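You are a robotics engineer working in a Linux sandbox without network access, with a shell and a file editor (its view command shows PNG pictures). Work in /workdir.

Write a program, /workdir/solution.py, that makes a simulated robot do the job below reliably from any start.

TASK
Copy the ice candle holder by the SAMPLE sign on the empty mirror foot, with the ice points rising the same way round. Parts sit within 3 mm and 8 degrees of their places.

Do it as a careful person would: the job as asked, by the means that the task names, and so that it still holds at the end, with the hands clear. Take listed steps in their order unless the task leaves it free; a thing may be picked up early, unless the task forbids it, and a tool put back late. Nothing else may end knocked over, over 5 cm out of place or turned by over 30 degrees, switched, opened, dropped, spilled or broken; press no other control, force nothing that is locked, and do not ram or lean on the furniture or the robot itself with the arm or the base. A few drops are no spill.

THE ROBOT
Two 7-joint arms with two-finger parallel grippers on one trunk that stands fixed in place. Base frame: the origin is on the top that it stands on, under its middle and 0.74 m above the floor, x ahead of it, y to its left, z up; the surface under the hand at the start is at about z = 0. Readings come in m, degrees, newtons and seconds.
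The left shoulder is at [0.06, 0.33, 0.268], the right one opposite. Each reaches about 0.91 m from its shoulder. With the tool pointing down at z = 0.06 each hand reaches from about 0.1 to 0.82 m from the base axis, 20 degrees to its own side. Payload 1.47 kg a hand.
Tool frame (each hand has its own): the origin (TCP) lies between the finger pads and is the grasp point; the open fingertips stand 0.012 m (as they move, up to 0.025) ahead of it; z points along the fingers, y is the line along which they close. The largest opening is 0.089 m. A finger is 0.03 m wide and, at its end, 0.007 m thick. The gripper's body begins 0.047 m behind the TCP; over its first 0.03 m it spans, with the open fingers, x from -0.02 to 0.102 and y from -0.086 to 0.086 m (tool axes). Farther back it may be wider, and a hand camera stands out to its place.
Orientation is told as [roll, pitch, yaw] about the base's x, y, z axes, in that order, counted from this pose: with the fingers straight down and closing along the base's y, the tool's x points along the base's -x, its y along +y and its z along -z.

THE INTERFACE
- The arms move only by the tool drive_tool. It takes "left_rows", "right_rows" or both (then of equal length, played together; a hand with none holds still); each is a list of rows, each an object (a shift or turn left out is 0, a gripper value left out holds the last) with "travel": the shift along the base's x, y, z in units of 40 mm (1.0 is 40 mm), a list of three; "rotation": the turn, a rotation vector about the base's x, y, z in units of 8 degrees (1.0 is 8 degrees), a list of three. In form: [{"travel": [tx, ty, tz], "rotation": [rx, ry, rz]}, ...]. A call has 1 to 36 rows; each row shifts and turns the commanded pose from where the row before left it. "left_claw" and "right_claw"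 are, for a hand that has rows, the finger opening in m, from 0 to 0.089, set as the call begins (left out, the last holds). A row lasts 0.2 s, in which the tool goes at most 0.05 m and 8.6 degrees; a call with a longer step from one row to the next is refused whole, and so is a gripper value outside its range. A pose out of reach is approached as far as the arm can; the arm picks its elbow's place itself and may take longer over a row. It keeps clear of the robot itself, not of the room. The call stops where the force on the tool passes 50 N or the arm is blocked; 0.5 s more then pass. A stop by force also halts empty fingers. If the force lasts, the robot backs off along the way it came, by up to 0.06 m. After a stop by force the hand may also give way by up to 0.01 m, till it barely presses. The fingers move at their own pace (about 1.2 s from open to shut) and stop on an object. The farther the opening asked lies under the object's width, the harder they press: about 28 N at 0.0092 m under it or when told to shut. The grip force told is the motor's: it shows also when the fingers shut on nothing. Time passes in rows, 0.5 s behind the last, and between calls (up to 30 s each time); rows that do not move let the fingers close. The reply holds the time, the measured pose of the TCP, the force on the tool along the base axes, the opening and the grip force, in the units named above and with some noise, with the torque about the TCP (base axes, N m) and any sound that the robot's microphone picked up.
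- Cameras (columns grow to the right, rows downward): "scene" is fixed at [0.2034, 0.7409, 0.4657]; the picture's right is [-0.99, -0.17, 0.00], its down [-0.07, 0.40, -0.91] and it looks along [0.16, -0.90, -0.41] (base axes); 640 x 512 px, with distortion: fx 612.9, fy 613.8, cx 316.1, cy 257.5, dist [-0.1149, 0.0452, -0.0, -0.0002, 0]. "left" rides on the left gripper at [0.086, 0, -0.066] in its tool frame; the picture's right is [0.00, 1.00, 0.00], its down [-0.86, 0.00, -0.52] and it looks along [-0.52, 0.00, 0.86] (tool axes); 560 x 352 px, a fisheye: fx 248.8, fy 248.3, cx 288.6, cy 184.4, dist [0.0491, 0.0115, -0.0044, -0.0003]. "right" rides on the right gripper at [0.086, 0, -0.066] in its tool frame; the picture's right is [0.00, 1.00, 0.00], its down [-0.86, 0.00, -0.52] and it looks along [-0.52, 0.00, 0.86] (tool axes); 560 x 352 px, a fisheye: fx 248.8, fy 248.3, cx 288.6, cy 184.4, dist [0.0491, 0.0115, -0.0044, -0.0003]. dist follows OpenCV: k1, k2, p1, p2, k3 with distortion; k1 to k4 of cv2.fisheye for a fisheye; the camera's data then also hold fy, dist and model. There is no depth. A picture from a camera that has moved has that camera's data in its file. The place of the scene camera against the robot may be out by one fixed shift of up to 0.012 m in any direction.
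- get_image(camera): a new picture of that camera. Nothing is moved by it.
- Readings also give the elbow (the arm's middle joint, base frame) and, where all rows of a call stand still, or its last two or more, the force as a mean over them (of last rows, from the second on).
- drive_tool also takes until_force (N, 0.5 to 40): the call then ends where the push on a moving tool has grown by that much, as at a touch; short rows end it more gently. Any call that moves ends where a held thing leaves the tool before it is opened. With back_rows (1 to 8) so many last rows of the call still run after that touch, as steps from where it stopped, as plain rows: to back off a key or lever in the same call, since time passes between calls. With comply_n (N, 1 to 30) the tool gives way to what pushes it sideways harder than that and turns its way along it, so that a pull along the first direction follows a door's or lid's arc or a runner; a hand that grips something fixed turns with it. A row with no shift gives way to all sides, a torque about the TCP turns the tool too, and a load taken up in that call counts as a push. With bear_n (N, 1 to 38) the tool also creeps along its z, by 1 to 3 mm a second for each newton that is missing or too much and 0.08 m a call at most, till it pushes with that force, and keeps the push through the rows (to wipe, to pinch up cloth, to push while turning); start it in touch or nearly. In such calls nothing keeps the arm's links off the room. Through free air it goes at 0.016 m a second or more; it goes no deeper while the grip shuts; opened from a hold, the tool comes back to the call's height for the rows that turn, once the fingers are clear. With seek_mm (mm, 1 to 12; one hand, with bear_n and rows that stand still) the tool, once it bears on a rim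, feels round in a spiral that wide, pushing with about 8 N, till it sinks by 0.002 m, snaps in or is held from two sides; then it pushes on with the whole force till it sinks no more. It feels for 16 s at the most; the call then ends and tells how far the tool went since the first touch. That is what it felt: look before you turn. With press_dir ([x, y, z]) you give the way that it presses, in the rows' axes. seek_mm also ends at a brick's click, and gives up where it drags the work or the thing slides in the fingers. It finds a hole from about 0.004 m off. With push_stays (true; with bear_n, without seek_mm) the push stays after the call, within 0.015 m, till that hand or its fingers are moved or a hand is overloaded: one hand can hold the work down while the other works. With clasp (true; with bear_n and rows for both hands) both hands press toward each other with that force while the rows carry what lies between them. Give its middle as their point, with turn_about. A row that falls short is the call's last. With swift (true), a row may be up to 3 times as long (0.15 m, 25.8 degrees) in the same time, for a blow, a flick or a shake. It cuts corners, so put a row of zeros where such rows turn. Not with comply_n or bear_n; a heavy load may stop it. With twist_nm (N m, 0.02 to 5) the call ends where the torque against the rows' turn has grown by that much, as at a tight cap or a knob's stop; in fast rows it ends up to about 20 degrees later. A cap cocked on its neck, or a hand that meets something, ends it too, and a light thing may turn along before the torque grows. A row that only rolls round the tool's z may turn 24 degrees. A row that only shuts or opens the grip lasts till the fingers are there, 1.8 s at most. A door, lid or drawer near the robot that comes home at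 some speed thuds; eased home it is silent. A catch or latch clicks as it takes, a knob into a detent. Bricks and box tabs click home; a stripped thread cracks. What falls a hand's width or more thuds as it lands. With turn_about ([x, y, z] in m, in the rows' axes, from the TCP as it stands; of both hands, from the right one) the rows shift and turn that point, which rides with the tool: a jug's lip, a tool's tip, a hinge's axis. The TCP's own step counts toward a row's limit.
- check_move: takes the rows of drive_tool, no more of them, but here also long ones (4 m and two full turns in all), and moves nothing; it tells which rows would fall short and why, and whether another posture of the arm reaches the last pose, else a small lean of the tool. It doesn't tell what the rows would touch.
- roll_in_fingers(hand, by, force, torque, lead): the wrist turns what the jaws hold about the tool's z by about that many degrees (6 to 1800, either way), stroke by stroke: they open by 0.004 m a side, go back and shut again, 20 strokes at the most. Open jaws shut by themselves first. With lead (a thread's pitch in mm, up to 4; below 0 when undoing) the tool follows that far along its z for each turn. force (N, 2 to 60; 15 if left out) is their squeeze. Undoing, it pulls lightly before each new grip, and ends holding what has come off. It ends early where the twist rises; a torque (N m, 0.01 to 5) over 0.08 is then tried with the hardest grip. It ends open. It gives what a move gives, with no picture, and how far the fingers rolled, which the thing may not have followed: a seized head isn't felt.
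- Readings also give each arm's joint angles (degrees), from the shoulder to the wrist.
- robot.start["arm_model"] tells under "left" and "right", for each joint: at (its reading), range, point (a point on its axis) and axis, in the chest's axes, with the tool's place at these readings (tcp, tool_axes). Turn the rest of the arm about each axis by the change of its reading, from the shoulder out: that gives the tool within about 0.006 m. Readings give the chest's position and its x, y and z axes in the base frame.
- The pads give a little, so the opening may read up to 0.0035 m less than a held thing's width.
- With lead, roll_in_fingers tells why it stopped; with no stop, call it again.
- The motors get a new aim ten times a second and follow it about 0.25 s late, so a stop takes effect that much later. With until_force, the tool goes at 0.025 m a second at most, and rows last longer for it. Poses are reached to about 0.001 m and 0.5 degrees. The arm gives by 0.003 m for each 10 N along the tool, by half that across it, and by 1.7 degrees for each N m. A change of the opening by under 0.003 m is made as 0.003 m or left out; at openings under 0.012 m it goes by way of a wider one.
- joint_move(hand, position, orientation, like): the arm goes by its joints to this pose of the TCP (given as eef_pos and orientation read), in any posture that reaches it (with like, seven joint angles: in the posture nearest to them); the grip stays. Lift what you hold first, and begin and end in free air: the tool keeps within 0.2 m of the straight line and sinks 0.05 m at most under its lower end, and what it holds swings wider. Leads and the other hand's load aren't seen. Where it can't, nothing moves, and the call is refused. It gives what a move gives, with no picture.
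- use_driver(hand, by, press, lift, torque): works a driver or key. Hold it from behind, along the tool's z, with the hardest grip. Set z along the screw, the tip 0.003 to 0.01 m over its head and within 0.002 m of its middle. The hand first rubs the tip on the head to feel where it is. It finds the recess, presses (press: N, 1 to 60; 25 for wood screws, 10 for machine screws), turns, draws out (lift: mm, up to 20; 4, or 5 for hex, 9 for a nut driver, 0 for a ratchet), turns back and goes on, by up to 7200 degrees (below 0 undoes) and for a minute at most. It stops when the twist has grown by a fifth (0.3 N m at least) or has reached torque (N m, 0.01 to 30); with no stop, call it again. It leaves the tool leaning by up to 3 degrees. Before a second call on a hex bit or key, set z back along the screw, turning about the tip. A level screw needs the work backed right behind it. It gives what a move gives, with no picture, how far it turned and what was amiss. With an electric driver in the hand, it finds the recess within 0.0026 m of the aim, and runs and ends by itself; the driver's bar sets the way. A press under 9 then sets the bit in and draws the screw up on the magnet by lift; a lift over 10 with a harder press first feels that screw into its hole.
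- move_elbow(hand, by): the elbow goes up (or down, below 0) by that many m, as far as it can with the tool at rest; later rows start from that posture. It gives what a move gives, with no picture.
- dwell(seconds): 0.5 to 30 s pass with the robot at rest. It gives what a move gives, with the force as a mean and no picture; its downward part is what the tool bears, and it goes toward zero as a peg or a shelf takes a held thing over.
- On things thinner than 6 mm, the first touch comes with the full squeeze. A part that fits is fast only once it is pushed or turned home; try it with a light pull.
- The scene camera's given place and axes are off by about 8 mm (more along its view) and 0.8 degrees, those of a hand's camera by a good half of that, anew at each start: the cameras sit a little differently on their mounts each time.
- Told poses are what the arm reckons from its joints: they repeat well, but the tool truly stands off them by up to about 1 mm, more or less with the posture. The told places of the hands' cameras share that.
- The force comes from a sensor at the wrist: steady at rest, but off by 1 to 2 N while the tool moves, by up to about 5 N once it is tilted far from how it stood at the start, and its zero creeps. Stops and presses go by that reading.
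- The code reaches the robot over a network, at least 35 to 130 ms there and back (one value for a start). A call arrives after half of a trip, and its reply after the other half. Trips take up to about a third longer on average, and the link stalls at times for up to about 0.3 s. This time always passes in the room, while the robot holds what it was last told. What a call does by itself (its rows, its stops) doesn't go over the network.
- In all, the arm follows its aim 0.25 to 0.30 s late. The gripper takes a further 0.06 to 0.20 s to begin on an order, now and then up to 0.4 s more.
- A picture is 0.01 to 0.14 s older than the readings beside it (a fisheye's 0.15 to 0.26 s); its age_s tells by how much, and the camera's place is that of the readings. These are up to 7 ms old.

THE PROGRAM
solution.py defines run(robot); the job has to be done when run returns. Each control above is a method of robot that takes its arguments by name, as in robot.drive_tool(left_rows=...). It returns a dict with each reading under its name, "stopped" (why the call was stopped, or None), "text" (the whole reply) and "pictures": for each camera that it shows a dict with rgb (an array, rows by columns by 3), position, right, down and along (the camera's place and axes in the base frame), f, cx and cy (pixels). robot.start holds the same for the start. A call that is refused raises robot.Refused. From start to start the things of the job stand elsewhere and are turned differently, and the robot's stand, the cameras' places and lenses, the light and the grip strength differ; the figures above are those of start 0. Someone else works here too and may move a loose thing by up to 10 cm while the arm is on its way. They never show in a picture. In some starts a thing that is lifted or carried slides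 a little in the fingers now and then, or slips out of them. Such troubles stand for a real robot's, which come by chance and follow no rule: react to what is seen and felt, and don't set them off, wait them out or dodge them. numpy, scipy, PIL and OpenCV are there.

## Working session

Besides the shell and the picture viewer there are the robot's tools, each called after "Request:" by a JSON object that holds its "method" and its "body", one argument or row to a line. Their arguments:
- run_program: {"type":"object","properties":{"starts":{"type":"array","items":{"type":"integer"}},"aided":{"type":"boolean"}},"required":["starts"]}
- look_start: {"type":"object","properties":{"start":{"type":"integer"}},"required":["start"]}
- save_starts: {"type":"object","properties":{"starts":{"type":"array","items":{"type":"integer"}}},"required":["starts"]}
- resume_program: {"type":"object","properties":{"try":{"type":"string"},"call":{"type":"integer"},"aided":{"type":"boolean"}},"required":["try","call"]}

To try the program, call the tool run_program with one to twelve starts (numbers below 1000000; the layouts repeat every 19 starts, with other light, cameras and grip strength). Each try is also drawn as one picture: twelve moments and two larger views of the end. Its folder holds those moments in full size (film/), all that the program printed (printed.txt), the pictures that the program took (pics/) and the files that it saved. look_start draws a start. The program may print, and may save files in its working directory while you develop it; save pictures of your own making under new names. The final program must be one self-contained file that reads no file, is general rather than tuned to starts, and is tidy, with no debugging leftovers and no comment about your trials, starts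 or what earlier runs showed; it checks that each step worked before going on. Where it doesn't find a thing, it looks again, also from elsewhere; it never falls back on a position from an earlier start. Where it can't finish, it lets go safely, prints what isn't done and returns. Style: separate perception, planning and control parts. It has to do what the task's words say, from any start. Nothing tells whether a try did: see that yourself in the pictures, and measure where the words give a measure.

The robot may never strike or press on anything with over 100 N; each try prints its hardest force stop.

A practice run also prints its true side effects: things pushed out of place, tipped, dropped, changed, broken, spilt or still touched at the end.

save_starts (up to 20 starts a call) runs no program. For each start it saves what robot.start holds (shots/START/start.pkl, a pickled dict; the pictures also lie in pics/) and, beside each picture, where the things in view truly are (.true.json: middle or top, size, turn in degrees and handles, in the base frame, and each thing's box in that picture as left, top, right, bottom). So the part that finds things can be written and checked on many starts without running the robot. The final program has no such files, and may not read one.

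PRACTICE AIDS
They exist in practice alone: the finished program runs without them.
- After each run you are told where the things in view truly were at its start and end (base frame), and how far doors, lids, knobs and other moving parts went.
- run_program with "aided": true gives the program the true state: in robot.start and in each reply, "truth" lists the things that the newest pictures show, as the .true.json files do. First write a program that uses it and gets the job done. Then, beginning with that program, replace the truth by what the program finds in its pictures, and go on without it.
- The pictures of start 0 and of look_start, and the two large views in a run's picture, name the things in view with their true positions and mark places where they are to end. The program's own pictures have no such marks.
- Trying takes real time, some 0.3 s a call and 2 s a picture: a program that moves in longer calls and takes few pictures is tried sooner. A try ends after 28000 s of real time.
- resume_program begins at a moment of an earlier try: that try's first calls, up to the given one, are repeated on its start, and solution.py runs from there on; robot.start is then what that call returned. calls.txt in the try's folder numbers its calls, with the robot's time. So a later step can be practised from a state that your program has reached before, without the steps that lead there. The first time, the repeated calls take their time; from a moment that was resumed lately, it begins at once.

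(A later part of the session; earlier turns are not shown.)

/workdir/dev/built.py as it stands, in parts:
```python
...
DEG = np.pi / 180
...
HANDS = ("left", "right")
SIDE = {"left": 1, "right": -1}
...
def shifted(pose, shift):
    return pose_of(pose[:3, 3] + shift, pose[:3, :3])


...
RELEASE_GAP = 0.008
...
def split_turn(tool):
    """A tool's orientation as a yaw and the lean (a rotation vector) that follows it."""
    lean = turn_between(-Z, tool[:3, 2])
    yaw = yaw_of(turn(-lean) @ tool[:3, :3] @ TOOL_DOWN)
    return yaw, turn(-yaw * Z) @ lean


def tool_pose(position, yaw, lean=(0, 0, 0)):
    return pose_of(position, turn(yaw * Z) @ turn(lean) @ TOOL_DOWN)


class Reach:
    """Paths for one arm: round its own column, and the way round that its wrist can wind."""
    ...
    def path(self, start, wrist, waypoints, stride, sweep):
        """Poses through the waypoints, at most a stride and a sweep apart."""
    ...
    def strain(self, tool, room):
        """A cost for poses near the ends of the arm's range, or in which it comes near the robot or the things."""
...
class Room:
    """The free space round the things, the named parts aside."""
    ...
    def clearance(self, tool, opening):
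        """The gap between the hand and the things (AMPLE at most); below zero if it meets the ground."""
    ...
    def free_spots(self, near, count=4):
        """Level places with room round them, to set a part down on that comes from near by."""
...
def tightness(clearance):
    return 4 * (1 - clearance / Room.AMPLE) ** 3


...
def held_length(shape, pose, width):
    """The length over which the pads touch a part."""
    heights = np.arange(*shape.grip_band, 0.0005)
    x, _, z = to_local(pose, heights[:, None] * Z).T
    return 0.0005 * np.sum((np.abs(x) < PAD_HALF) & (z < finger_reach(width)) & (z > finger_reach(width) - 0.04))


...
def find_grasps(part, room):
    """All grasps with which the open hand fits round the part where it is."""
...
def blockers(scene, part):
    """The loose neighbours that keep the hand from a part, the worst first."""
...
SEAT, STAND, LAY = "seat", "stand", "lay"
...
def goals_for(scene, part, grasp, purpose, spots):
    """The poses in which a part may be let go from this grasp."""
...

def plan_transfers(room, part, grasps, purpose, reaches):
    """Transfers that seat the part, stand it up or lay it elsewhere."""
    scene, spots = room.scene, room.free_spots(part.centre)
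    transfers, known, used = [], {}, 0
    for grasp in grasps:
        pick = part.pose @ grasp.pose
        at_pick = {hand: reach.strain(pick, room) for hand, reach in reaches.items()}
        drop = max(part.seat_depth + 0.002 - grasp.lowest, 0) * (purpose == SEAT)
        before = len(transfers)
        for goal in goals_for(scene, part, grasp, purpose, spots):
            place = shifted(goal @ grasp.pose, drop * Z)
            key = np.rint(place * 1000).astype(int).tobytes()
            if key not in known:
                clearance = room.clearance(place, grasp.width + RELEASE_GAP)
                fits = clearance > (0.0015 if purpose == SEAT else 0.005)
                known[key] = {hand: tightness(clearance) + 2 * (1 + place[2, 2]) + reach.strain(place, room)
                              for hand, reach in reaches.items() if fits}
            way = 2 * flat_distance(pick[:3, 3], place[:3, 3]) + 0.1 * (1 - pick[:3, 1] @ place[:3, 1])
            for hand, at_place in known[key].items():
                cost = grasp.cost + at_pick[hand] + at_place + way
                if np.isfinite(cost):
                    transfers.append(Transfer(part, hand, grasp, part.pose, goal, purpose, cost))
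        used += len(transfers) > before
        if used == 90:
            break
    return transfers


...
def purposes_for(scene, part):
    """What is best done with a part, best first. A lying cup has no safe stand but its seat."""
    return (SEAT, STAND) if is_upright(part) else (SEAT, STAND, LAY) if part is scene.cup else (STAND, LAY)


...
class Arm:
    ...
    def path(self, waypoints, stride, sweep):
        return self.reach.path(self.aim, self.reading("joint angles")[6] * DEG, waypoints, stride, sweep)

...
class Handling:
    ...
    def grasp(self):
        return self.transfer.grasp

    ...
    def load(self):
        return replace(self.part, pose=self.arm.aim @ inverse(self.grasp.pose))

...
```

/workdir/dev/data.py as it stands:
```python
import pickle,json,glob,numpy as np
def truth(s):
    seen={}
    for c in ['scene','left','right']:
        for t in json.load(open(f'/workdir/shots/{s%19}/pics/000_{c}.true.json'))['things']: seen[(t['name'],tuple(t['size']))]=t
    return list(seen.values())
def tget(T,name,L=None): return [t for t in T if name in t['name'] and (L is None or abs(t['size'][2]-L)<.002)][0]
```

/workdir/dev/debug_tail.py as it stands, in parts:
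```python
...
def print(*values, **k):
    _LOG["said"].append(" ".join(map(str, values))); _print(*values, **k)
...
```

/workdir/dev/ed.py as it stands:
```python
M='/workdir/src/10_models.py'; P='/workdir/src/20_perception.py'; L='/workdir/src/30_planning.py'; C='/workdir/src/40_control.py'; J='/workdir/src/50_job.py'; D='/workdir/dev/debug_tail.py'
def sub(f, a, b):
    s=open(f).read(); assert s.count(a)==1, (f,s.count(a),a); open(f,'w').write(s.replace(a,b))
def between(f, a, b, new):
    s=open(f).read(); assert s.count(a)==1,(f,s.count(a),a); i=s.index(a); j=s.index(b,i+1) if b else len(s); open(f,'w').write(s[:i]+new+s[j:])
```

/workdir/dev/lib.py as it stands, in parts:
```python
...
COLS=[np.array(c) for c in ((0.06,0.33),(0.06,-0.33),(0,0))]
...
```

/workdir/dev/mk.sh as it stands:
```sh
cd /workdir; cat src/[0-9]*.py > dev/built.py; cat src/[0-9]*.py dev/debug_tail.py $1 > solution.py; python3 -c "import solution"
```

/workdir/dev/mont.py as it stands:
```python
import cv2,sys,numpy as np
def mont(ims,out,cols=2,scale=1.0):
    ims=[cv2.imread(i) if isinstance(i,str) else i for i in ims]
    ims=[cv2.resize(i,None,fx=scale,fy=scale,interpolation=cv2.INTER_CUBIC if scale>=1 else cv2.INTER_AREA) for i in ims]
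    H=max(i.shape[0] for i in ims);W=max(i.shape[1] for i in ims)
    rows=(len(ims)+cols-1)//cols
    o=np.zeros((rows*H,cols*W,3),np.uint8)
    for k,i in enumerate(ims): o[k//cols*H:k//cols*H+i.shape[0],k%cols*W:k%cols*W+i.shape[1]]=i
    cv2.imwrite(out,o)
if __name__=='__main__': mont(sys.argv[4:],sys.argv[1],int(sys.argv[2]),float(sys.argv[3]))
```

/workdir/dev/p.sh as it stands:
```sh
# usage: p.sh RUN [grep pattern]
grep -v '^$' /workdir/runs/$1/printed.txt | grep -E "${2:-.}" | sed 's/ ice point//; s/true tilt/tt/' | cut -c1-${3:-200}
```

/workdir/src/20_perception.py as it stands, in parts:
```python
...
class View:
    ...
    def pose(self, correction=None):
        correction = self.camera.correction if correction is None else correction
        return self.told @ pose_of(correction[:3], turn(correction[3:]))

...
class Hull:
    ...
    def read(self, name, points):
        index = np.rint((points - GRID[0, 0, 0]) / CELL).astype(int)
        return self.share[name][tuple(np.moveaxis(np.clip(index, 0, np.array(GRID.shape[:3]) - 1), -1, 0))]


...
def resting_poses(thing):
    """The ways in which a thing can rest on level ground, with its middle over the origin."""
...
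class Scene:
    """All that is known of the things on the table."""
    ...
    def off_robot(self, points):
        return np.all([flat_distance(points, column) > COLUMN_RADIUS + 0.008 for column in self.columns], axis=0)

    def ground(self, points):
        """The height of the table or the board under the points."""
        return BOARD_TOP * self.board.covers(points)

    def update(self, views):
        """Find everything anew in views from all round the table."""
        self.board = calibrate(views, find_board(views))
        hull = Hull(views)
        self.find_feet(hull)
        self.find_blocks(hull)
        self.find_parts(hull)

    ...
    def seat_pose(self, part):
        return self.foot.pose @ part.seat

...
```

```bash
cd /workdir/dev; sh p.sh 007_start1 "plan (42|54|66)" 220; sh p.sh 007_start0 "plan (78)" 220; cat > t14.py <<'EOF'
from lib import *
np.set_printoptions(suppress=True,linewidth=200,precision=1)
reaches={h:Reach([0.06,0.33*SIDE[h],0.268],SIDE[h]) for h in HANDS}
d=lambda p: f"{p[:3,3]*1000} yaw {split_turn(p)[0]/DEG:.0f} lean {split_turn(p)[1][:2]/DEG}"
views,old=pickle.load(open(f'/tmp/sv2.pkl','rb'))
sc=Scene(COLS); sc.update(views); pickle.dump(sc,open('/tmp/sc2.pkl','wb'))
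p=sc.points[1]
p.pose=shifted(resting_poses(p)[5],[0.538,0.024,0.0])
p.pose=shifted(p.pose,sc.ground(p.centre)*Z)
room=Room(sc,p); gr=find_grasps(p,room); spots=room.free_spots(p.centre); print(spots)
for g in gr:
    G=goals_for(sc,p,g,STAND,spots)
    if G and (G[0]@g.pose)[2,2]<-0.3: print(d(p.pose@g.pose),'|',d(G[0]@g.pose),'low %.1f'%(g.lowest*1000),'len',held_length(p.shape,g.pose,g.width),max(room.clearance(x@g.pose,g.width+RELEASE_GAP) for x in G))
EOF
python3 t14.py
```

```text
   51 v13 plan 42 mm clear seat 242 right seat cost 4.48 open 0.038 len 0.013 pick [180.8 194.1 42.1] yaw 128 lean [-0.00 -15.0] place [311.8 -15.1 58.4] yaw -1 lean [-0.00 -15.0]
  110 v18 plan 54 mm teal stand 708 left stand cost 3.54 open 0.041 len 0.019 pick [297.2 312.6 31.6] yaw -81 lean [-2.2 -29.8] place [500.0 256.6 42.5] yaw 90 lean [0.00 60.0]
  146 v23 plan 54 mm teal seat 784 left seat cost 1.28 open 0.038 len 0.022 pick [500.0 236.0 53.0] yaw 180 lean [0.00 0.00] place [361.5 8.8 64.3] yaw 179 lean [0.00 0.00]
  178 v28 plan 66 mm clear seat 858 left seat cost 1.43 open 0.038 len 0.022 pick [219.2 -203.9 66.1] yaw 144 lean [0.00 0.00] place [403.8 -16.7 76.4] yaw 119 lean [-0.00 0.00]
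  241 v42 plan 66 mm clear seat 830 left seat cost 1.43 open 0.038 len 0.022 pick [219.1 -204.1 66.0] yaw 162 lean [0.00 0.00] place [403.5 -16.2 75.1] yaw 179 lean [0.00 0.00]
  169 v28 plan 78 mm teal stand 412 left stand cost 6.44 open 0.041 len 0.023 pick [174.6 128.4 31.4] yaw 15 lean [3.8 -19.1] place [512.0 305.2 38.5] yaw 90 lean [0.00 70.0]
  204 v33 plan 78 mm teal seat 1008 left seat cost 1.42 open 0.038 len 0.022 pick [512.0 284.0 77.0] yaw 180 lean [0.00 0.00] place [392.1 -9.1 88.6] yaw 175 lean [0.00 0.00]
[array([ 0.5, -0.1,  0. ]), array([ 0.5, -0.2,  0. ]), array([ 0.5, -0. ,  0. ]), array([0.5, 0.1, 0. ])]
[542.3  31.4  30.1] yaw 60 lean [-0. 20.] | [443.9 -52.   43.5] yaw 0 lean [ -0. -70.] low 12.0 len 0.024 -1.0
[542.3  31.4  30.1] yaw -120 lean [  0. -20.] | [443.9 -52.   43.5] yaw 180 lean [ 0. 70.] low 12.0 len 0.024 0.012
[539.8  27.1  30.1] yaw 60 lean [-0. 20.] | [443.9 -52.   38.5] yaw 0 lean [ -0. -70.] low 7.0 len 0.0265 -1.0
[539.8  27.1  30.1] yaw -120 lean [  0. -20.] | [443.9 -52.   38.5] yaw 180 lean [ 0. 70.] low 7.0 len 0.0265 0.012
[544.8  35.7  30.1] yaw 60 lean [-0. 20.] | [443.9 -52.   48.5] yaw 0 lean [ -0. -70.] low 17.0 len 0.019 -1.0
[544.8  35.7  30.1] yaw -120 lean [  0. -20.] | [443.9 -52.   48.5] yaw 180 lean [ 0. 70.] low 17.0 len 0.019 0.012
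[539.2  26.1  30.8] yaw 60 lean [-0. 30.] | [443.2 -52.   37.5] yaw -0 lean [ -0. -60.] low 3.1 len 0.019 -1.0
[541.7  30.5  30.8] yaw 60 lean [-0. 30.] | [443.2 -52.   42.5] yaw -0 lean [ -0. -60.] low 8.1 len 0.019 -1.0
[539.2  26.1  30.8] yaw -120 lean [  0. -30.] | [443.2 -52.   37.5] yaw 180 lean [-0. 60.] low 3.1 len 0.019 0.012
[541.7  30.5  30.8] yaw -120 lean [  0. -30.] | [443.2 -52.   42.5] yaw 180 lean [-0. 60.] low 8.1 len 0.019 0.012
[544.2  34.8  30.8] yaw 60 lean [-0. 30.] | [443.2 -52.   47.5] yaw -0 lean [ -0. -60.] low 13.1 len 0.016 -1.0
[544.2  34.8  30.8] yaw -120 lean [  0. -30.] | [443.2 -52.   47.5] yaw 180 lean [-0. 60.] low 13.1 len 0.016 0.012
[547.3  40.   30.1] yaw 60 lean [-0. 20.] | [443.9 -52.   53.5] yaw 0 lean [ -0. -70.] low 22.0 len 0.014 -1.0
[547.3  40.   30.1] yaw -120 lean [  0. -20.] | [443.9 -52.   53.5] yaw 180 lean [ 0. 70.] low 22.0 len 0.014 0.012
[541.   29.2  30.6] yaw 60 lean [-0. 40.] | [443.4 -52.   41. ] yaw 0 lean [ -0. -50.] low 4.7 len 0.0165 -1.0
[543.5  33.6  30.6] yaw 60 lean [-0. 40.] | [443.4 -52.   46. ] yaw 0 lean [ -0. -50.] low 9.7 len 0.0165 -1.0
[546.7  39.1  30.8] yaw 60 lean [-0. 30.] | [443.2 -52.   52.5] yaw -0 lean [ -0. -60.] low 18.1 len 0.011 -1.0
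[546.7  39.1  30.8] yaw -120 lean [  0. -30.] | [443.2 -52.   52.5] yaw 180 lean [-0. 60.] low 18.1 len 0.011 0.012
[542.6  31.9  29.6] yaw 60 lean [-0. 50.] | [444.4 -52.   44.1] yaw 0 lean [  0. -40.] low 6.7 len 0.0165 0.012
[545.1  36.2  29.6] yaw 60 lean [-0. 50.] | [444.4 -52.   49.1] yaw 0 lean [  0. -40.] low 11.7 len 0.0165 0.012
[546.   37.9  30.6] yaw 60 lean [-0. 40.] | [443.4 -52.   51. ] yaw 0 lean [ -0. -50.] low 14.7 len 0.013000000000000001 -1.0
[541.3  29.7  27.7] yaw 60 lean [-0. 60.] | [446.3 -52.   41.6] yaw 0 lean [ -0. -30.] low 4.0 len 0.0185 0.012
[543.8  34.   27.7] yaw 60 lean [-0. 60.] | [446.3 -52.   46.6] yaw 0 lean [ -0. -30.] low 9.0 len 0.0185 0.012
[546.3  38.4  27.7] yaw 60 lean [-0. 60.] | [446.3 -52.   51.6] yaw 0 lean [ -0. -30.] low 14.0 len 0.017 0.012
[547.6  40.5  29.6] yaw 60 lean [-0. 50.] | [444.4 -52.   54.1] yaw 0 lean [  0. -40.] low 16.7 len 0.012 0.012
[548.8  42.7  27.7] yaw 60 lean [-0. 60.] | [446.3 -52.   56.6] yaw 0 lean [ -0. -30.] low 19.0 len 0.012 0.012
```

```bash
cd /workdir/dev; cat > t14.py <<'EOF'
from lib import *
np.set_printoptions(suppress=True,linewidth=200,precision=2)
reaches={h:Reach([0.06,0.33*SIDE[h],0.268],SIDE[h]) for h in HANDS}
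d=lambda p: f"{p[:3,3]*1000} yaw {split_turn(p)[0]/DEG:.0f} lean {split_turn(p)[1][:2]/DEG}"
sc=pickle.load(open('/tmp/sc2.pkl','rb'))
sc.points[0].pose=sc.seat_pose(sc.points[0]); sc.points[0].seated=True
p=sc.points[1]
for k in range(3):
    room=Room(sc,p); gr=find_grasps(p,room); spots=room.free_spots(p.centre); print(spots, p.pose, sc.ground(p.centre))
    T=plan_transfers(room,p,gr,STAND,reaches); print('stand',len(T))
    if T: break
    for g in gr:
        G=goals_for(sc,p,g,STAND,spots)
        if G and (G[0]@g.pose)[2,2]<-0.3: print(d(p.pose@g.pose),'|',d(G[0]@g.pose),'low %.1f'%(g.lowest*1000),max(room.clearance(x@g.pose,g.width+RELEASE_GAP) for x in G),[r.strain(p.pose@g.pose,room) for r in reaches.values()])
    b=min(plan_transfers(room,p,gr,LAY,reaches),key=lambda t:t.cost); p.pose=b.goal
EOF
python3 t14.py
```

```text
[array([ 0.45, -0.05,  0.01]), array([0.34, 0.18, 0.01]), array([ 0.46, -0.22,  0.01]), array([ 0.36, -0.32,  0.01])] [[ 0.05  0.12 -0.99  0.17]
 [ 0.   -0.99 -0.12  0.11]
 [-1.    0.   -0.05  0.01]
 [ 0.    0.    0.    1.  ]] 0.0
stand 0
[135.   101.34  30.48] yaw -173 lean [ 0.2  23.04] | [431.03 -52.    43.53] yaw -0 lean [  0. -70.] low 12.0 -1.0 [np.float64(4.729782057795153), np.float64(4.903431077862418)]
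[139.97 101.96  30.48] yaw -173 lean [ 0.2  23.04] | [431.3  -52.    38.53] yaw -0 lean [  0. -70.] low 7.0 -1.0 [np.float64(4.648393633459145), np.float64(4.900776380621726)]
[140.99 102.09  31.07] yaw -173 lean [ 0.21 33.04] | [430.77 -52.    37.47] yaw -0 lean [  0. -60.] low 3.1 -1.0 [np.float64(5.131417183184529), np.float64(5.143358150530794)]
[130.03 100.72  30.48] yaw -173 lean [ 0.2  23.04] | [430.77 -52.    48.53] yaw -0 lean [  0. -70.] low 17.0 -1.0 [np.float64(4.745291517723646), np.float64(4.906197882121062)]
[136.03 101.47  30.93] yaw -173 lean [ 0.21 33.04] | [430.65 -52.    42.47] yaw -0 lean [  0. -60.] low 8.1 -1.0 [np.float64(5.145970996949535), np.float64(5.14707167671343)]
[131.06 100.85  30.93] yaw -173 lean [ 0.21 33.04] | [430.38 -52.    47.47] yaw -0 lean [  0. -60.] low 13.1 -1.0 [np.float64(5.1592312523455695), np.float64(5.150241403025173)]
[125.06 100.1   30.48] yaw -173 lean [ 0.2  23.04] | [430.5  -52.    53.53] yaw -0 lean [  0. -70.] low 22.0 -1.0 [np.float64(4.761143942389466), np.float64(4.909073440182546)]
[array([ 0.45, -0.05,  0.01]), array([0.34, 0.26, 0.  ]), array([0.43, 0.26, 0.  ]), array([ 0.46, -0.22,  0.01])] [[-0.    0.5  -0.87  0.37]
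 [-0.   -0.87 -0.5   0.19]
 [-1.    0.    0.    0.02]
 [ 0.    0.    0.    1.  ]] 0.008
stand 232
```

```bash
cd /workdir/dev; cat > /tmp/e.py <<'EOF'
from ed import *
sub(L,'''def plan_transfers(''','''def cost_of_raising(room, part, reaches):
    """What it will cost to take a lying part with the hand leaning over its top, so as to stand it up."""
    yaw, place = np.arctan2(part.pose[1, 2], part.pose[0, 2]), part.centre + 0.015 * Z
    tools = (tool_pose(place, yaw, 60 * DEG * Y), tool_pose(place, yaw + np.pi, -30 * DEG * Y))
    return min(10, *(2 * tightness(room.clearance(tool, 2 * part.shape.radius + 0.01)) + reach.strain(tool, room)
                     for tool in tools for reach in reaches.values()))


def plan_transfers(''')
sub(L,'''                known[key] = {hand: tightness(clearance) + 2 * (1 + place[2, 2]) + reach.strain(place, room)
                              for hand, reach in reaches.items() if fits}
''','''                known[key] = {hand: tightness(clearance) + 2 * (1 + place[2, 2]) + reach.strain(place, room)
                              for hand, reach in reaches.items() if fits}
            if purpose == LAY and goal.tobytes() not in later:
                later[goal.tobytes()] = cost_of_raising(room, replace(part, pose=goal), reaches)
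''')
sub(L,"    transfers, known, used = [], {}, 0","    transfers, known, later, used = [], {}, {}, 0")
sub(L,"cost = grasp.cost + at_pick[hand] + at_place + way\n","cost = grasp.cost + at_pick[hand] + at_place + way + later.get(goal.tobytes(), 0)\n")
EOF
python3 -c "exec(open('/tmp/e.py').read())"
cat > t15.py <<'EOF'
# synthetic fallen parts
from lib import *
import os,copy
from multiprocessing import Pool
np.set_printoptions(suppress=True,linewidth=200,precision=0)
reaches={h:Reach([0.06,0.33*SIDE[h],0.268],SIDE[h]) for h in HANDS}
d=lambda p: f"{p[:3,3]*1000} y{split_turn(p)[0]/DEG:.0f} l{split_turn(p)[1][1]/DEG:.0f}"
def scene(s):
    f=f'/tmp/sc{s}.pkl'
    if not os.path.exists(f):
        sc=Scene(COLS); sc.update(pickle.load(open(f'/tmp/sv{s}.pkl','rb'))[0]); pickle.dump(sc,open(f,'wb'))
    return pickle.load(open(f,'rb'))
def one(a):
    s,k,seed=a; sc=scene(s); order=(*sc.points[:4],sc.cup,sc.light,*sc.points[4:]); rng=np.random.default_rng(seed)
    for p in order[:k]: p.pose,p.seated=sc.seat_pose(p),True
    p=order[k]; room=Room(sc,p)
    while True:
        xy=np.r_[rng.uniform(.15,.58),rng.uniform(-.4,.4),0]; p.pose=shifted(resting_poses(p)[rng.integers(1,25)],xy); p.pose=shifted(p.pose,sc.ground(p.centre)*Z)
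        if room.tree.query(p.surface)[0].min()>0.003 and sc.off_robot(p.surface).all(): break
    out=f'{a} {p.name[:9]} {p.centre*1000}:'
    for _ in range(4):
        room=Room(sc,p); gr=find_grasps(p,room)
        for pu in purposes_for(sc,p):
            T=plan_transfers(room,p,gr,pu,reaches)
            if T: break
        if not T: out+=f' NONE grasps {len(gr)} blockers {[b.name for b in blockers(sc,p)]}'; break
        b=min(T,key=lambda t:t.cost); out+=f'\n     {pu} {len(T)} {b.hand} {b.cost:.1f} len {held_length(p.shape,b.grasp.pose,b.grasp.width):.3f} {d(b.origin@b.grasp.pose)}>{d(b.goal@b.grasp.pose)}'
        p.pose=b.goal
        if pu==SEAT: break
    return out
if __name__=='__main__':
  with Pool(2) as P:
    for r in P.imap(one,eval(sys.argv[1])): print(r,flush=True)
EOF
OMP_NUM_THREADS=1 python3 t15.py "[(s,k,s*10+k) for s in range(5) for k in (0,4,5)]"
```

```text
(0, 0, 0) 42 mm cle [ 424. -184.   18.]:
     lay 2178 right 10.8 len 0.022 [ 428. -198.   34.] y105 l0>[ 464. -210.   34.] y90 l0
     lay 3616 right 10.8 len 0.028 [ 464. -200.   34.] y-90 l0>[ 344. -260.   34.] y-90 l0
     stand 4 right 5.0 len 0.012 [ 344. -241.   38.] y-90 l-20>[ 356. -228.   44.] y-90 l70
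     seat 232 right 2.0 len 0.013 [ 356. -208.   50.] y-120 l0>[313.  47.  60.] y-125 l0
(0, 4, 4) candle cu [556.   9.  16.]:
     lay 660 right 2.7 len 0.013 [581.  -6.  31.] y-30 l-9>[ 491. -101.   39.] y-60 l-9
     seat 256 right 3.3 len 0.014 [ 495. -109.   40.] y-60 l31>[355.  18.  91.] y160 l-40
(0, 5, 5) tea light [ 273. -357.   19.]:
     lay 2269 right 1.3 len 0.018 [ 290. -357.   29.] y180 l-10>[ 356. -239.   37.] y-90 l-10
     stand 78 right 4.0 len 0.013 [ 356. -266.   39.] y90 l-30>[ 452. -268.   37.] y-90 l60
     seat 1152 right 3.9 len 0.009 [ 452. -256.   41.] y150 l0>[352.  19. 102.] y145 l0
(1, 0, 10) 42 mm cle [ 561. -234.   10.]:
     lay 712 right 12.2 len 0.017 [ 564. -244.   29.] y105 l-10>[ 488. -314.   37.] y90 l-10
     stand 48 right 3.9 len 0.010 [ 488. -319.   38.] y-90 l50>[ 452. -300.   44.] y90 l-40
     seat 276 right 2.0 len 0.013 [ 452. -280.   50.] y-120 l0>[320. -15.  60.] y-121 l-0
(1, 4, 14) candle cu [386. 210.  24.]:
     seat 320 left 3.9 len 0.007 [425. 233.  42.] y-150 l-41>[360. -40.  98.] y179 l30
(1, 5, 15) tea light [448. 253.  27.]:
     stand 48 left 4.9 len 0.007 [451. 266.  37.] y75 l60>[392. 246.  41.] y-90 l-30
     seat 1152 left 3.9 len 0.009 [392. 236.  41.] y150 l0>[362. -40. 102.] y149 l0
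(2, 0, 20) 42 mm cle [448. -41.  18.]:
     stand 40 right 5.2 len 0.014 [457. -43.  39.] y165 l-30>[536. -61.  29.] y-90 l60
     seat 234 right 2.0 len 0.013 [536. -40.  42.] y-120 l0>[283. -72.  60.] y-119 l-0
(2, 4, 24) candle cu [395. 299.  16.]:
     seat 288 left 4.4 len 0.011 [374. 336.  34.] y-60 l-31>[323. -95.  96.] y-179 l40
(2, 5, 25) tea light [233. 393.  19.]:
     lay 2362 left 1.3 len 0.018 [243. 395.  31.] y-165 l-20>[325. 317.  31.] y-120 l-20
     stand 90 left 4.0 len 0.013 [315. 300.  31.] y60 l-30>[350. 283.  29.] y60 l60
     seat 1152 left 4.4 len 0.009 [344. 272.  33.] y120 l0>[325. -95. 102.] y106 l0
(3, 0, 30) 42 mm cle [251. -57.  18.]:
     stand 140 right 5.2 len 0.014 [245. -51.  39.] y-45 l-30>[ 490. -142.   37.] y120 l60
     seat 266 right 2.2 len 0.013 [ 500. -160.   50.] y150 l0>[321.  40.  60.] y-180 l0
(3, 4, 34) candle cu [152. 298.  16.]:
     seat 260 left 5.6 len 0.014 [185. 317.  32.] y-150 l-31>[360.  16.  91.] y-180 l40
(3, 5, 35) tea light [ 557. -323.   19.]:
     lay 1086 right 1.5 len 0.018 [ 546. -316.   26.] y150 l0>[ 416. -243.   34.] y90 l0
     stand 68 right 4.0 len 0.013 [ 416. -266.   39.] y90 l-30>[ 464. -268.   37.] y-90 l60
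     seat 1152 right 3.9 len 0.009 [ 464. -256.   41.] y-75 l0>[363.  16. 103.] y-75 l-0
(4, 0, 40) 42 mm cle [176. 152.  10.]:
     lay 2854 left 12.1 len 0.027 [176. 152.  29.] y150 l-10>[392. 284.  37.] y180 l-10
     stand 4 left 8.0 len 0.017 [402. 284.  38.] y180 l-20>[231. -50.  39.] y-150 l70
     seat 230 right 1.7 len 0.013 [248. -40.  50.] y-120 l0>[321.  36.  60.] y-120 l0
(4, 4, 44) candle cu [158. 238.  16.]:
     seat 94 left 8.9 len 0.009 [195. 259.  31.] y30 l51>[363.  13.  95.] y0 l-20
(4, 5, 45) tea light [499.   8.  27.]:
     stand 64 right 5.6 len 0.013 [499.  -1.  39.] y90 l-30>[ 434. -231.   37.] y-60 l60
     seat 1152 right 3.8 len 0.009 [ 428. -220.   41.] y-120 l0>[363.  13. 102.] y-120 l0
```

```bash
cd /workdir/dev; python3 -c "
from ed import *
sub(L,'part.centre + 0.015 * Z','part.centre + 0.022 * Z')"; OMP_NUM_THREADS=1 python3 t15.py "[(0,0,0),(1,0,10),(4,0,40),(5,1,3)]"; sh mk.sh
```

```text
(0, 0, 0) 42 mm cle [ 424. -184.   18.]:
     lay 2178 right 1.2 len 0.022 [ 428. -198.   34.] y105 l0>[ 337. -244.   34.] y-60 l0
     stand 84 right 4.1 len 0.015 [ 350. -267.   36.] y-60 l60>[ 356. -190.   42.] y-90 l-30
     seat 232 right 2.1 len 0.013 [ 356. -208.   50.] y-120 l0>[313.  47.  60.] y-125 l0
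(1, 0, 10) 42 mm cle [ 561. -234.   10.]:
     lay 712 right 2.6 len 0.017 [ 564. -244.   29.] y105 l-10>[ 416. -266.   37.] y90 l-10
     stand 120 right 4.0 len 0.014 [ 416. -264.   39.] y90 l-30>[ 450. -310.   37.] y-60 l60
     seat 276 right 2.0 len 0.013 [ 440. -292.   50.] y-90 l0>[320. -15.  60.] y-61 l-0
(4, 0, 40) 42 mm cle [176. 152.  10.]:
     lay 2854 left 2.5 len 0.027 [176. 152.  29.] y150 l-10>[392. 284.  37.] y-90 l-10
     stand 120 left 4.2 len 0.015 [392. 297.  36.] y90 l60>[500. 302.  42.] y-90 l-30
     seat 242 left 2.1 len 0.013 [500. 284.  50.] y120 l0>[321.  36.  60.] y120 l-0
(5, 1, 3) 54 mm tea [ 187. -211.   10.]:
     lay 1236 left 4.5 len 0.027 [ 179. -224.   26.] y-120 l0>[380. 245.  34.] y-90 l0
     stand 304 left 3.5 len 0.019 [380. 267.  39.] y-90 l-30>[488. 281.  42.] y90 l60
     seat 676 left 1.2 len 0.022 [488. 260.  53.] y180 l0>[407.  34.  63.] y177 l-0
```

Request:
{"method": "run_program", "body": {
  "starts": [10,11,12,13,14,15,16,17],
  "aided": true
}}

```text
start 10: the program ran to its end; ended at 1258 s after 805 calls; force stops 0; side effects: none; picture: runs/009_start10/film.png
truly, at the start (base frame, m): empty mirror foot middle [0.363, 0.015, 0.02], turned -90.0 degrees; stemmed candle cup middle [0.445, -0.302, 0.031], turned 148.0 degrees; purple tea light middle [0.387, -0.215, 0.028], turned -15.0 degrees; clear ice point middle [0.184, 0.217, 0.021], turned 44.0 degrees; teal ice point middle [0.171, 0.268, 0.027], turned 48.0 degrees; clear ice point middle [0.225, -0.156, 0.041], turned -130.0 degrees; teal ice point middle [0.188, 0.113, 0.039], turned -62.0 degrees; clear ice point middle [0.298, -0.23, 0.057], turned -90.0 degrees; teal ice point middle [0.298, -0.11, 0.063], turned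 -90.0 degrees; finished ice candle holder middle [0.453, 0.18, 0.064], turned -90.0 degrees; sample sign middle [0.338, 0.21, 0.022], turned -90.0 degrees; left ice rack middle [0.263, 0.18, 0.016], turned -90.0 degrees; goblet stand middle [0.413, -0.12, 0.018], turned -90.0 degrees; right ice rack middle [0.298, -0.17, 0.016], turned -90.0 degrees; blue project board middle [0.373, 0.015, 0.004], turned -90.0 degrees
truly, at the end (base frame, m): empty mirror foot middle [0.364, 0.017, 0.02], turned -90.0 degrees; stemmed candle cup middle [0.341, 0.005, 0.043], turned 97.0 degrees; purple tea light middle [0.384, 0.035, 0.045], turned -45.0 degrees; clear ice point middle [0.322, 0.041, 0.04], turned 30.0 degrees; teal ice point middle [0.364, 0.065, 0.046], turned 90.0 degrees; clear ice point middle [0.406, 0.04, 0.052], turned -150.0 degrees; teal ice point middle [0.405, -0.007, 0.058], turned -90.0 degrees; clear ice point middle [0.364, -0.031, 0.064], turned -90.0 degrees; teal ice point middle [0.392, -0.22, 0.059], turned -149.0 degrees; finished ice candle holder middle [0.454, 0.181, 0.064], turned -90.0 degrees; sample sign middle [0.339, 0.211, 0.022], turned -90.0 degrees; right ice rack middle [0.298, -0.169, 0.016], turned -90.0 degrees; left ice rack middle [0.264, 0.181, 0.016], turned -90.0 degrees
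                                                                                                                                                                                                                                                                                                                                                                                                                                                                                                                                                                                                                                                                                                                                                                                                                                                                                                                                                                                                                                                                                                                                                                                                                                                                                                                                                                                                                                                                                                                                                                                                                                                                                                                                                                                                                                                                                                                                                                                                                                                                                  real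 1301 s, 171 pictures Setback: the 78 mm teal ice point slipped out of the fingers. | Setback: the 102 mm teal ice point does not go into its seat. | Setback: neither hand can take the candle cup. | Setback: the candle cup is not in sight. | Setback: the candle cup is not in sight. | Setback: the candle cup is not in sight. | Setback: the candle cup is not in sight. | Setback: the 102 mm teal ice point does not go into its seat. | Not done. Not in place: 102 mm teal ice point, candle cup.

start 11: the program ran to its end; ended at 847 s after 509 calls; force stops 0; side effects: none; picture: runs/009_start11/film.png
truly, at the start (base frame, m): empty mirror foot middle [0.369, 0.003, 0.02], turned -90.0 degrees; stemmed candle cup middle [0.477, -0.257, 0.039], turned 82.0 degrees; purple tea light middle [0.382, -0.268, 0.028], turned 102.0 degrees; clear ice point middle [0.204, 0.179, 0.021], turned 27.0 degrees; teal ice point middle [0.177, 0.275, 0.027], turned 70.0 degrees; clear ice point middle [0.261, -0.161, 0.041], turned -157.0 degrees; teal ice point middle [0.165, 0.097, 0.039], turned -1.0 degrees; clear ice point middle [0.302, -0.242, 0.057], turned -90.0 degrees; teal ice point middle [0.303, -0.122, 0.063], turned -90.0 degrees; goblet stand middle [0.418, -0.133, 0.018], turned -90.0 degrees; right ice rack middle [0.303, -0.182, 0.016], turned -90.0 degrees; finished ice candle holder middle [0.461, 0.167, 0.064], turned -90.0 degrees; sample sign middle [0.346, 0.198, 0.022], turned -90.0 degrees; blue project board middle [0.379, 0.003, 0.004], turned -90.0 degrees; left ice rack middle [0.271, 0.169, 0.016], turned -90.0 degrees
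truly, at the end (base frame, m): empty mirror foot middle [0.37, 0.003, 0.02], turned -90.0 degrees; stemmed candle cup middle [0.37, 0.003, 0.05], turned 88.0 degrees; purple tea light middle [0.37, 0.003, 0.09], turned 123.0 degrees; clear ice point middle [0.328, 0.028, 0.04], turned 30.0 degrees; teal ice point middle [0.37, 0.051, 0.046], turned 30.0 degrees; clear ice point middle [0.411, 0.027, 0.052], turned -150.0 degrees; teal ice point middle [0.411, -0.021, 0.058], turned 29.0 degrees; clear ice point middle [0.369, -0.045, 0.064], turned -150.0 degrees; teal ice point middle [0.327, -0.02, 0.07], turned -91.0 degrees; sample sign middle [0.346, 0.198, 0.022], turned -90.0 degrees; finished ice candle holder middle [0.461, 0.167, 0.064], turned -90.0 degrees; right ice rack middle [0.303, -0.181, 0.016], turned -91.0 degrees; goblet stand middle [0.418, -0.132, 0.018], turned -90.0 degrees; left ice rack middle [0.271, 0.169, 0.016], turned -90.0 degrees
                                                                                                                                                                                                                                                                                                                                                                                                                                                                                                                                                                                                                                                                                                                                                                                                                                                                                                                                                                                                                                                                                                                                                                                                                                                                                                                                                                                                                                                                         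                                                                                                                                                                                                                                                                                                                                                                                                                                                                                                                                                                                                                                                                                                                                                                                                                                                                                                                                                                                                       real 873 s, 90 pictures Setback: the 90 mm clear ice point does not go into its seat. | The candle holder is built.

start 12: the program ran to its end; ended at 971 s after 695 calls; force stops 0; side effects: none; picture: runs/009_start12/film.png
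truly, at the start (base frame, m): empty mirror foot middle [0.37, -0.065, 0.02], turned -87.0 degrees; stemmed candle cup middle [0.482, -0.33, 0.039], turned 118.0 degrees; purple tea light middle [0.496, -0.211, 0.028], turned 78.0 degrees; clear ice point middle [0.171, 0.1, 0.01], turned 53.0 degrees; teal ice point middle [0.161, 0.178, 0.01], turned -53.0 degrees; clear ice point middle [0.185, -0.31, 0.01], turned 98.0 degrees; teal ice point middle [0.324, 0.029, 0.047], turned -75.0 degrees; clear ice point middle [0.318, -0.314, 0.057], turned -87.0 degrees; teal ice point middle [0.312, -0.194, 0.063], turned -87.0 degrees; finished ice candle holder middle [0.451, 0.104, 0.064], turned -87.0 degrees; sample sign middle [0.334, 0.128, 0.022], turned -87.0 degrees; left ice rack middle [0.261, 0.094, 0.016], turned -87.0 degrees; goblet stand middle [0.427, -0.198, 0.018], turned -87.0 degrees; right ice rack middle [0.315, -0.254, 0.016], turned -87.0 degrees; blue project board middle [0.38, -0.065, 0.004], turned -87.0 degrees
truly, at the end (base frame, m): empty mirror foot middle [0.37, -0.065, 0.02], turned -87.0 degrees; stemmed candle cup middle [0.37, -0.065, 0.05], turned 79.0 degrees; purple tea light middle [0.371, -0.065, 0.09], turned 81.0 degrees; clear ice point middle [0.327, -0.044, 0.04], turned -87.0 degrees; teal ice point middle [0.161, 0.178, 0.01], turned -53.0 degrees; clear ice point middle [0.41, -0.039, 0.052], turned 153.0 degrees; teal ice point middle [0.412, -0.088, 0.058], turned -87.0 degrees; clear ice point middle [0.372, -0.113, 0.064], turned -87.0 degrees; teal ice point middle [0.329, -0.092, 0.07], turned -88.0 degrees; right ice rack middle [0.315, -0.254, 0.016], turned -87.0 degrees; goblet stand middle [0.427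, -0.198, 0.018], turned -87.0 degrees; red tape gun middle [0.162, 0.599, 0.029], turned 10.0 degrees
                                                                                                                                                                                                                                                                                                                                                                                                                                                                                                                                                                                                                                                                                                                                                                                                                                                                                                                                                                                                                                                                                                                                                                                                                                                                                                                                                                                                                                                                                                                                                                                                                                                                                                                                                                                                                                                                                                                                                                                                                                                                                                                                                                                                                             real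 851 s, 167 pictures Setback: the left arm was stopped on its way. | Setback: the left arm was stopped on its way. | Setback: the left arm was stopped on its way. | Setback: the left arm was stopped on its way. | Setback: the left arm was stopped on its way. | Setback: the left arm was stopped on its way. | Not done. Not in place: 54 mm teal ice point.

start 13: the program ran to its end; ended at 364 s after 228 calls; force stops 0; side effects: none; picture: runs/009_start13/film.png
truly, at the start (base frame, m): empty mirror foot middle [0.363, 0.015, 0.02], turned -90.0 degrees; stemmed candle cup middle [0.481, -0.158, 0.039], turned 121.0 degrees; purple tea light middle [0.392, -0.233, 0.028], turned 170.0 degrees; clear ice point middle [0.225, 0.137, 0.029], turned 162.0 degrees; teal ice point middle [0.177, 0.226, 0.027], turned -11.0 degrees; clear ice point middle [0.249, -0.157, 0.041], turned 141.0 degrees; teal ice point middle [0.215, 0.032, 0.047], turned -7.0 degrees; clear ice point middle [0.298, -0.23, 0.057], turned -90.0 degrees; teal ice point middle [0.298, -0.11, 0.063], turned -90.0 degrees; finished ice candle holder middle [0.453, 0.18, 0.064], turned -90.0 degrees; sample sign middle [0.338, 0.21, 0.022], turned -90.0 degrees; goblet stand middle [0.413, -0.12, 0.018], turned -90.0 degrees; right ice rack middle [0.298, -0.17, 0.016], turned -90.0 degrees; left ice rack middle [0.263, 0.18, 0.016], turned -90.0 degrees; blue project board middle [0.373, 0.015, 0.004], turned -90.0 degrees
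truly, at the end (base frame, m): empty mirror foot middle [0.363, 0.015, 0.02], turned -90.0 degrees; stemmed candle cup middle [0.363, 0.016, 0.05], turned 119.0 degrees; purple tea light middle [0.364, 0.016, 0.09], turned 149.0 degrees; clear ice point middle [0.321, 0.04, 0.04], turned 150.0 degrees; teal ice point middle [0.364, 0.063, 0.046], turned 30.0 degrees; clear ice point middle [0.405, 0.039, 0.052], turned 150.0 degrees; teal ice point middle [0.405, -0.009, 0.058], turned -30.0 degrees; clear ice point middle [0.363, -0.033, 0.064], turned -90.0 degrees; teal ice point middle [0.321, -0.009, 0.07], turned -90.0 degrees; finished ice candle holder middle [0.453, 0.18, 0.064], turned -90.0 degrees; sample sign middle [0.338, 0.21, 0.022], turned -90.0 degrees; right ice rack middle [0.298, -0.17, 0.016], turned -90.0 degrees; left ice rack middle [0.263, 0.18, 0.016], turned -90.0 degrees
                                                                                                                                                                                                                                                                                                                                                                                                                                                                                                                                                                                                                                                                                                                                                                                                                                                                                                                                                                                                                                                                                                                                                                                                                                                                                                                                                                                                                                                                                                                                          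                                                                                                                                                                                                                                                                                                                                                                                                                                                                                                                                                                                                                                                                                                                                                                                                                                                                                                                                                                                                      real 354 s, 57 pictures The candle holder is built.

start 14: the program ran to its end; ended at 515 s after 311 calls; force stops 0; side effects: none; picture: runs/009_start14/film.png
truly, at the start (base frame, m): empty mirror foot middle [0.359, -0.005, 0.02], turned -88.0 degrees; stemmed candle cup middle [0.371, -0.142, 0.039], turned 17.0 degrees; purple tea light middle [0.466, 0.002, 0.028], turned 13.0 degrees; clear ice point middle [0.21, 0.15, 0.029], turned 55.0 degrees; teal ice point middle [0.172, 0.225, 0.01], turned -179.0 degrees; clear ice point middle [0.3, -0.192, 0.045], turned -88.0 degrees; teal ice point middle [0.295, 0.094, 0.047], turned -78.0 degrees; clear ice point middle [0.302, -0.252, 0.057], turned -88.0 degrees; teal ice point middle [0.299, -0.132, 0.063], turned -88.0 degrees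; finished ice candle holder middle [0.444, 0.163, 0.064], turned -88.0 degrees; sample sign middle [0.328, 0.189, 0.022], turned -88.0 degrees; left ice rack middle [0.254, 0.157, 0.016], turned -88.0 degrees; goblet stand middle [0.414, -0.138, 0.018], turned -88.0 degrees; blue project board middle [0.369, -0.005, 0.004], turned -88.0 degrees; right ice rack middle [0.3, -0.192, 0.016], turned -88.0 degrees
truly, at the end (base frame, m): empty mirror foot middle [0.36, -0.005, 0.02], turned -88.0 degrees; stemmed candle cup middle [0.36, -0.004, 0.05], turned -6.0 degrees; purple tea light middle [0.36, -0.004, 0.09], turned 8.0 degrees; clear ice point middle [0.317, 0.018, 0.04], turned 32.0 degrees; teal ice point middle [0.358, 0.043, 0.046], turned 92.0 degrees; clear ice point middle [0.4, 0.021, 0.052], turned -88.0 degrees; teal ice point middle [0.402, -0.028, 0.058], turned -88.0 degrees; clear ice point middle [0.362, -0.053, 0.064], turned -148.0 degrees; teal ice point middle [0.318, -0.03, 0.07], turned -89.0 degrees; finished ice candle holder middle [0.444, 0.163, 0.064], turned -88.0 degrees; sample sign middle [0.328, 0.189, 0.022], turned -88.0 degrees; right ice rack middle [0.3, -0.192, 0.016], turned -88.0 degrees; goblet stand middle [0.414, -0.138, 0.018], turned -88.0 degrees
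                                                                                                                                                                                                                                                                                                                                                                                                                                                                                                                                                                                                                                                                                                                                                                                                                                                                                                                                                                                                                                                                                                                                                                                                                                                                                                                                                                                                                                                                                                                                                                                                                                                                                                                                                                                                                                                                                                                                                                                                                                                                                                                                                                                                                                                                                                                                                                                                                                                                                                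                                                real 511 s, 68 pictures The candle holder is built.

start 15: the program ran to its end; ended at 897 s after 541 calls; force stops 0; side effects: none; picture: runs/009_start15/film.png
truly, at the start (base frame, m): empty mirror foot middle [0.375, 0.002, 0.02], turned -88.0 degrees; stemmed candle cup middle [0.481, -0.203, 0.039], turned -139.0 degrees; purple tea light middle [0.405, -0.265, 0.028], turned -30.0 degrees; clear ice point middle [0.189, 0.154, 0.021], turned 81.0 degrees; teal ice point middle [0.193, 0.223, 0.027], turned 121.0 degrees; clear ice point middle [0.206, -0.165, 0.033], turned 41.0 degrees; teal ice point middle [0.174, 0.113, 0.01], turned -103.0 degrees; clear ice point middle [0.317, -0.245, 0.057], turned -88.0 degrees; teal ice point middle [0.314, -0.125, 0.063], turned -88.0 degrees; finished ice candle holder middle [0.46, 0.169, 0.064], turned -88.0 degrees; goblet stand middle [0.429, -0.132, 0.018], turned -88.0 degrees; right ice rack middle [0.315, -0.185, 0.016], turned -88.0 degrees; sample sign middle [0.344, 0.196, 0.022], turned -88.0 degrees; left ice rack middle [0.27, 0.164, 0.016], turned -88.0 degrees; blue project board middle [0.385, 0.002, 0.004], turned -88.0 degrees
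truly, at the end (base frame, m): empty mirror foot middle [0.375, 0.002, 0.02], turned -88.0 degrees; stemmed candle cup middle [0.371, 0.002, 0.046], turned 140.0 degrees; purple tea light middle [0.411, -0.003, 0.047], turned 2.0 degrees; clear ice point middle [0.333, 0.025, 0.04], turned 92.0 degrees; teal ice point middle [0.374, 0.05, 0.046], turned 152.0 degrees; clear ice point middle [0.417, 0.028, 0.052], turned 32.0 degrees; teal ice point middle [0.418, -0.021, 0.058], turned -28.0 degrees; clear ice point middle [0.376, -0.046, 0.064], turned -89.0 degrees; teal ice point middle [0.334, -0.023, 0.07], turned -89.0 degrees; finished ice candle holder middle [0.46, 0.169, 0.064], turned -88.0 degrees; sample sign middle [0.344, 0.196, 0.022], turned -88.0 degrees; right ice rack middle [0.315, -0.185, 0.016], turned -88.0 degrees; goblet stand middle [0.429, -0.132, 0.018], turned -88.0 degrees; left ice rack middle [0.27, 0.164, 0.016], turned -88.0 degrees
                                                                                                                                                                                                                                                                                                                                                                                                                                                                                                                                                                                                                                                                                                                                                                                                                                                                                                                                                                                                                                                                                                                                                                                                                                                                                                                                                                                                                                                                      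                                                                                                                                                                                                                                                                                                                                                                                                                                                                                                                                                                                                                                                                   real 757 s, 164 pictures Setback: the left arm was stopped on its way. | Setback: the left arm was stopped on its way. | Setback: the 78 mm teal ice point slipped out of the fingers. | Setback: the candle cup does not show in its seat. | Setback: the candle cup is not in sight. | Setback: the candle cup is not in sight. | Setback: the tea light is not in sight. | Setback: the tea light is not in sight. | Not done. Not in place: tea light.

start 16: the program ran to its end; ended at 480 s after 307 calls; force stops 0; side effects: none; picture: runs/009_start16/film.png
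truly, at the start (base frame, m): empty mirror foot middle [0.358, 0.029, 0.02], turned -91.0 degrees; stemmed candle cup middle [0.473, -0.221, 0.039], turned -128.0 degrees; purple tea light middle [0.352, -0.247, 0.028], turned -110.0 degrees; clear ice point middle [0.26, 0.196, 0.033], turned -91.0 degrees; teal ice point middle [0.308, 0.284, 0.035], turned -94.0 degrees; clear ice point middle [0.291, -0.155, 0.045], turned -91.0 degrees; teal ice point middle [0.229, 0.076, 0.047], turned -114.0 degrees; clear ice point middle [0.29, -0.215, 0.057], turned -91.0 degrees; teal ice point middle [0.291, -0.095, 0.063], turned -91.0 degrees; finished ice candle holder middle [0.45, 0.193, 0.064], turned -91.0 degrees; sample sign middle [0.335, 0.225, 0.022], turned -91.0 degrees; goblet stand middle [0.406, -0.106, 0.018], turned -91.0 degrees; right ice rack middle [0.291, -0.155, 0.016], turned -91.0 degrees; left ice rack middle [0.26, 0.196, 0.016], turned -91.0 degrees; blue project board middle [0.368, 0.029, 0.004], turned -91.0 degrees
truly, at the end (base frame, m): empty mirror foot middle [0.358, 0.03, 0.02], turned -91.0 degrees; stemmed candle cup middle [0.358, 0.03, 0.05], turned -124.0 degrees; purple tea light middle [0.359, 0.03, 0.09], turned -106.0 degrees; clear ice point middle [0.317, 0.054, 0.04], turned -91.0 degrees; teal ice point middle [0.358, 0.078, 0.046], turned -91.0 degrees; clear ice point middle [0.399, 0.053, 0.052], turned -91.0 degrees; teal ice point middle [0.399, 0.005, 0.058], turned -91.0 degrees; clear ice point middle [0.357, -0.018, 0.064], turned -91.0 degrees; teal ice point middle [0.315, 0.006, 0.07], turned -91.0 degrees; finished ice candle holder middle [0.45, 0.193, 0.064], turned -91.0 degrees; sample sign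 middle [0.335, 0.225, 0.022], turned -91.0 degrees; left ice rack middle [0.26, 0.196, 0.016], turned -91.0 degrees; right ice rack middle [0.29, -0.155, 0.016], turned -91.0 degrees
                                                                                                                                                                                                                                                                                                                                                                                                                                                                                                                                                                                                                                                                                                                                                                                                                                                                                                                                                                                                                                                                                                                                                                                                                                                                                                                                                                                                                                                                                                                                                                                                                                                                                                                                                                                                                                                                                                                                                                                                                                                                                                                                                                                                                                                                                                        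                                                                                                                                                                                                                                        real 486 s, 59 pictures The candle holder is built.

start 17: the program ran to its end; ended at 376 s after 234 calls; force stops 0; side effects: none; picture: runs/009_start17/film.png
truly, at the start (base frame, m): empty mirror foot middle [0.354, 0.025, 0.02], turned -89.0 degrees; stemmed candle cup middle [0.501, -0.155, 0.039], turned -169.0 degrees; purple tea light middle [0.392, -0.295, 0.025], turned -76.0 degrees; clear ice point middle [0.215, 0.196, 0.029], turned 162.0 degrees; teal ice point middle [0.26, 0.325, 0.035], turned -137.0 degrees; clear ice point middle [0.234, -0.128, 0.041], turned 76.0 degrees; teal ice point middle [0.212, 0.132, 0.047], turned 37.0 degrees; clear ice point middle [0.292, -0.22, 0.057], turned -89.0 degrees; teal ice point middle [0.29, -0.1, 0.063], turned -89.0 degrees; finished ice candle holder middle [0.442, 0.191, 0.064], turned -89.0 degrees; sample sign middle [0.327, 0.22, 0.022], turned -89.0 degrees; goblet stand middle [0.405, -0.109, 0.018], turned -89.0 degrees; right ice rack middle [0.291, -0.16, 0.016], turned -89.0 degrees; left ice rack middle [0.252, 0.189, 0.016], turned -89.0 degrees; blue project board middle [0.364, 0.026, 0.004], turned -89.0 degrees
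truly, at the end (base frame, m): empty mirror foot middle [0.354, 0.025, 0.02], turned -90.0 degrees; stemmed candle cup middle [0.354, 0.026, 0.05], turned 148.0 degrees; purple tea light middle [0.354, 0.027, 0.09], turned -59.0 degrees; clear ice point middle [0.312, 0.049, 0.04], turned 150.0 degrees; teal ice point middle [0.354, 0.073, 0.046], turned -150.0 degrees; clear ice point middle [0.395, 0.05, 0.052], turned 90.0 degrees; teal ice point middle [0.396, 0.002, 0.058], turned 30.0 degrees; clear ice point middle [0.354, -0.022, 0.064], turned -90.0 degrees; teal ice point middle [0.312, 0.001, 0.07], turned -91.0 degrees; finished ice candle holder middle [0.442, 0.191, 0.064], turned -89.0 degrees; sample sign middle [0.327, 0.22, 0.022], turned -89.0 degrees; left ice rack middle [0.253, 0.189, 0.016], turned -89.0 degrees; right ice rack middle [0.29, -0.16, 0.016], turned -90.0 degrees
                                                                                                                                                                                                                                                                                                                                                                                                                                                                                                                                                                                                                                                                                                                                                                                                                                                                                                                                                                                                                                                                                                                                                                                                                                                                                                                                                                                                                                                                                                                                           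                                                                                                                                                                                                                                                                                                                                                                                                                                                                                                                                                                                                                                                                                                                                                                                                                                                                                                                                                                                                     real 363 s, 57 pictures The candle holder is built.
```

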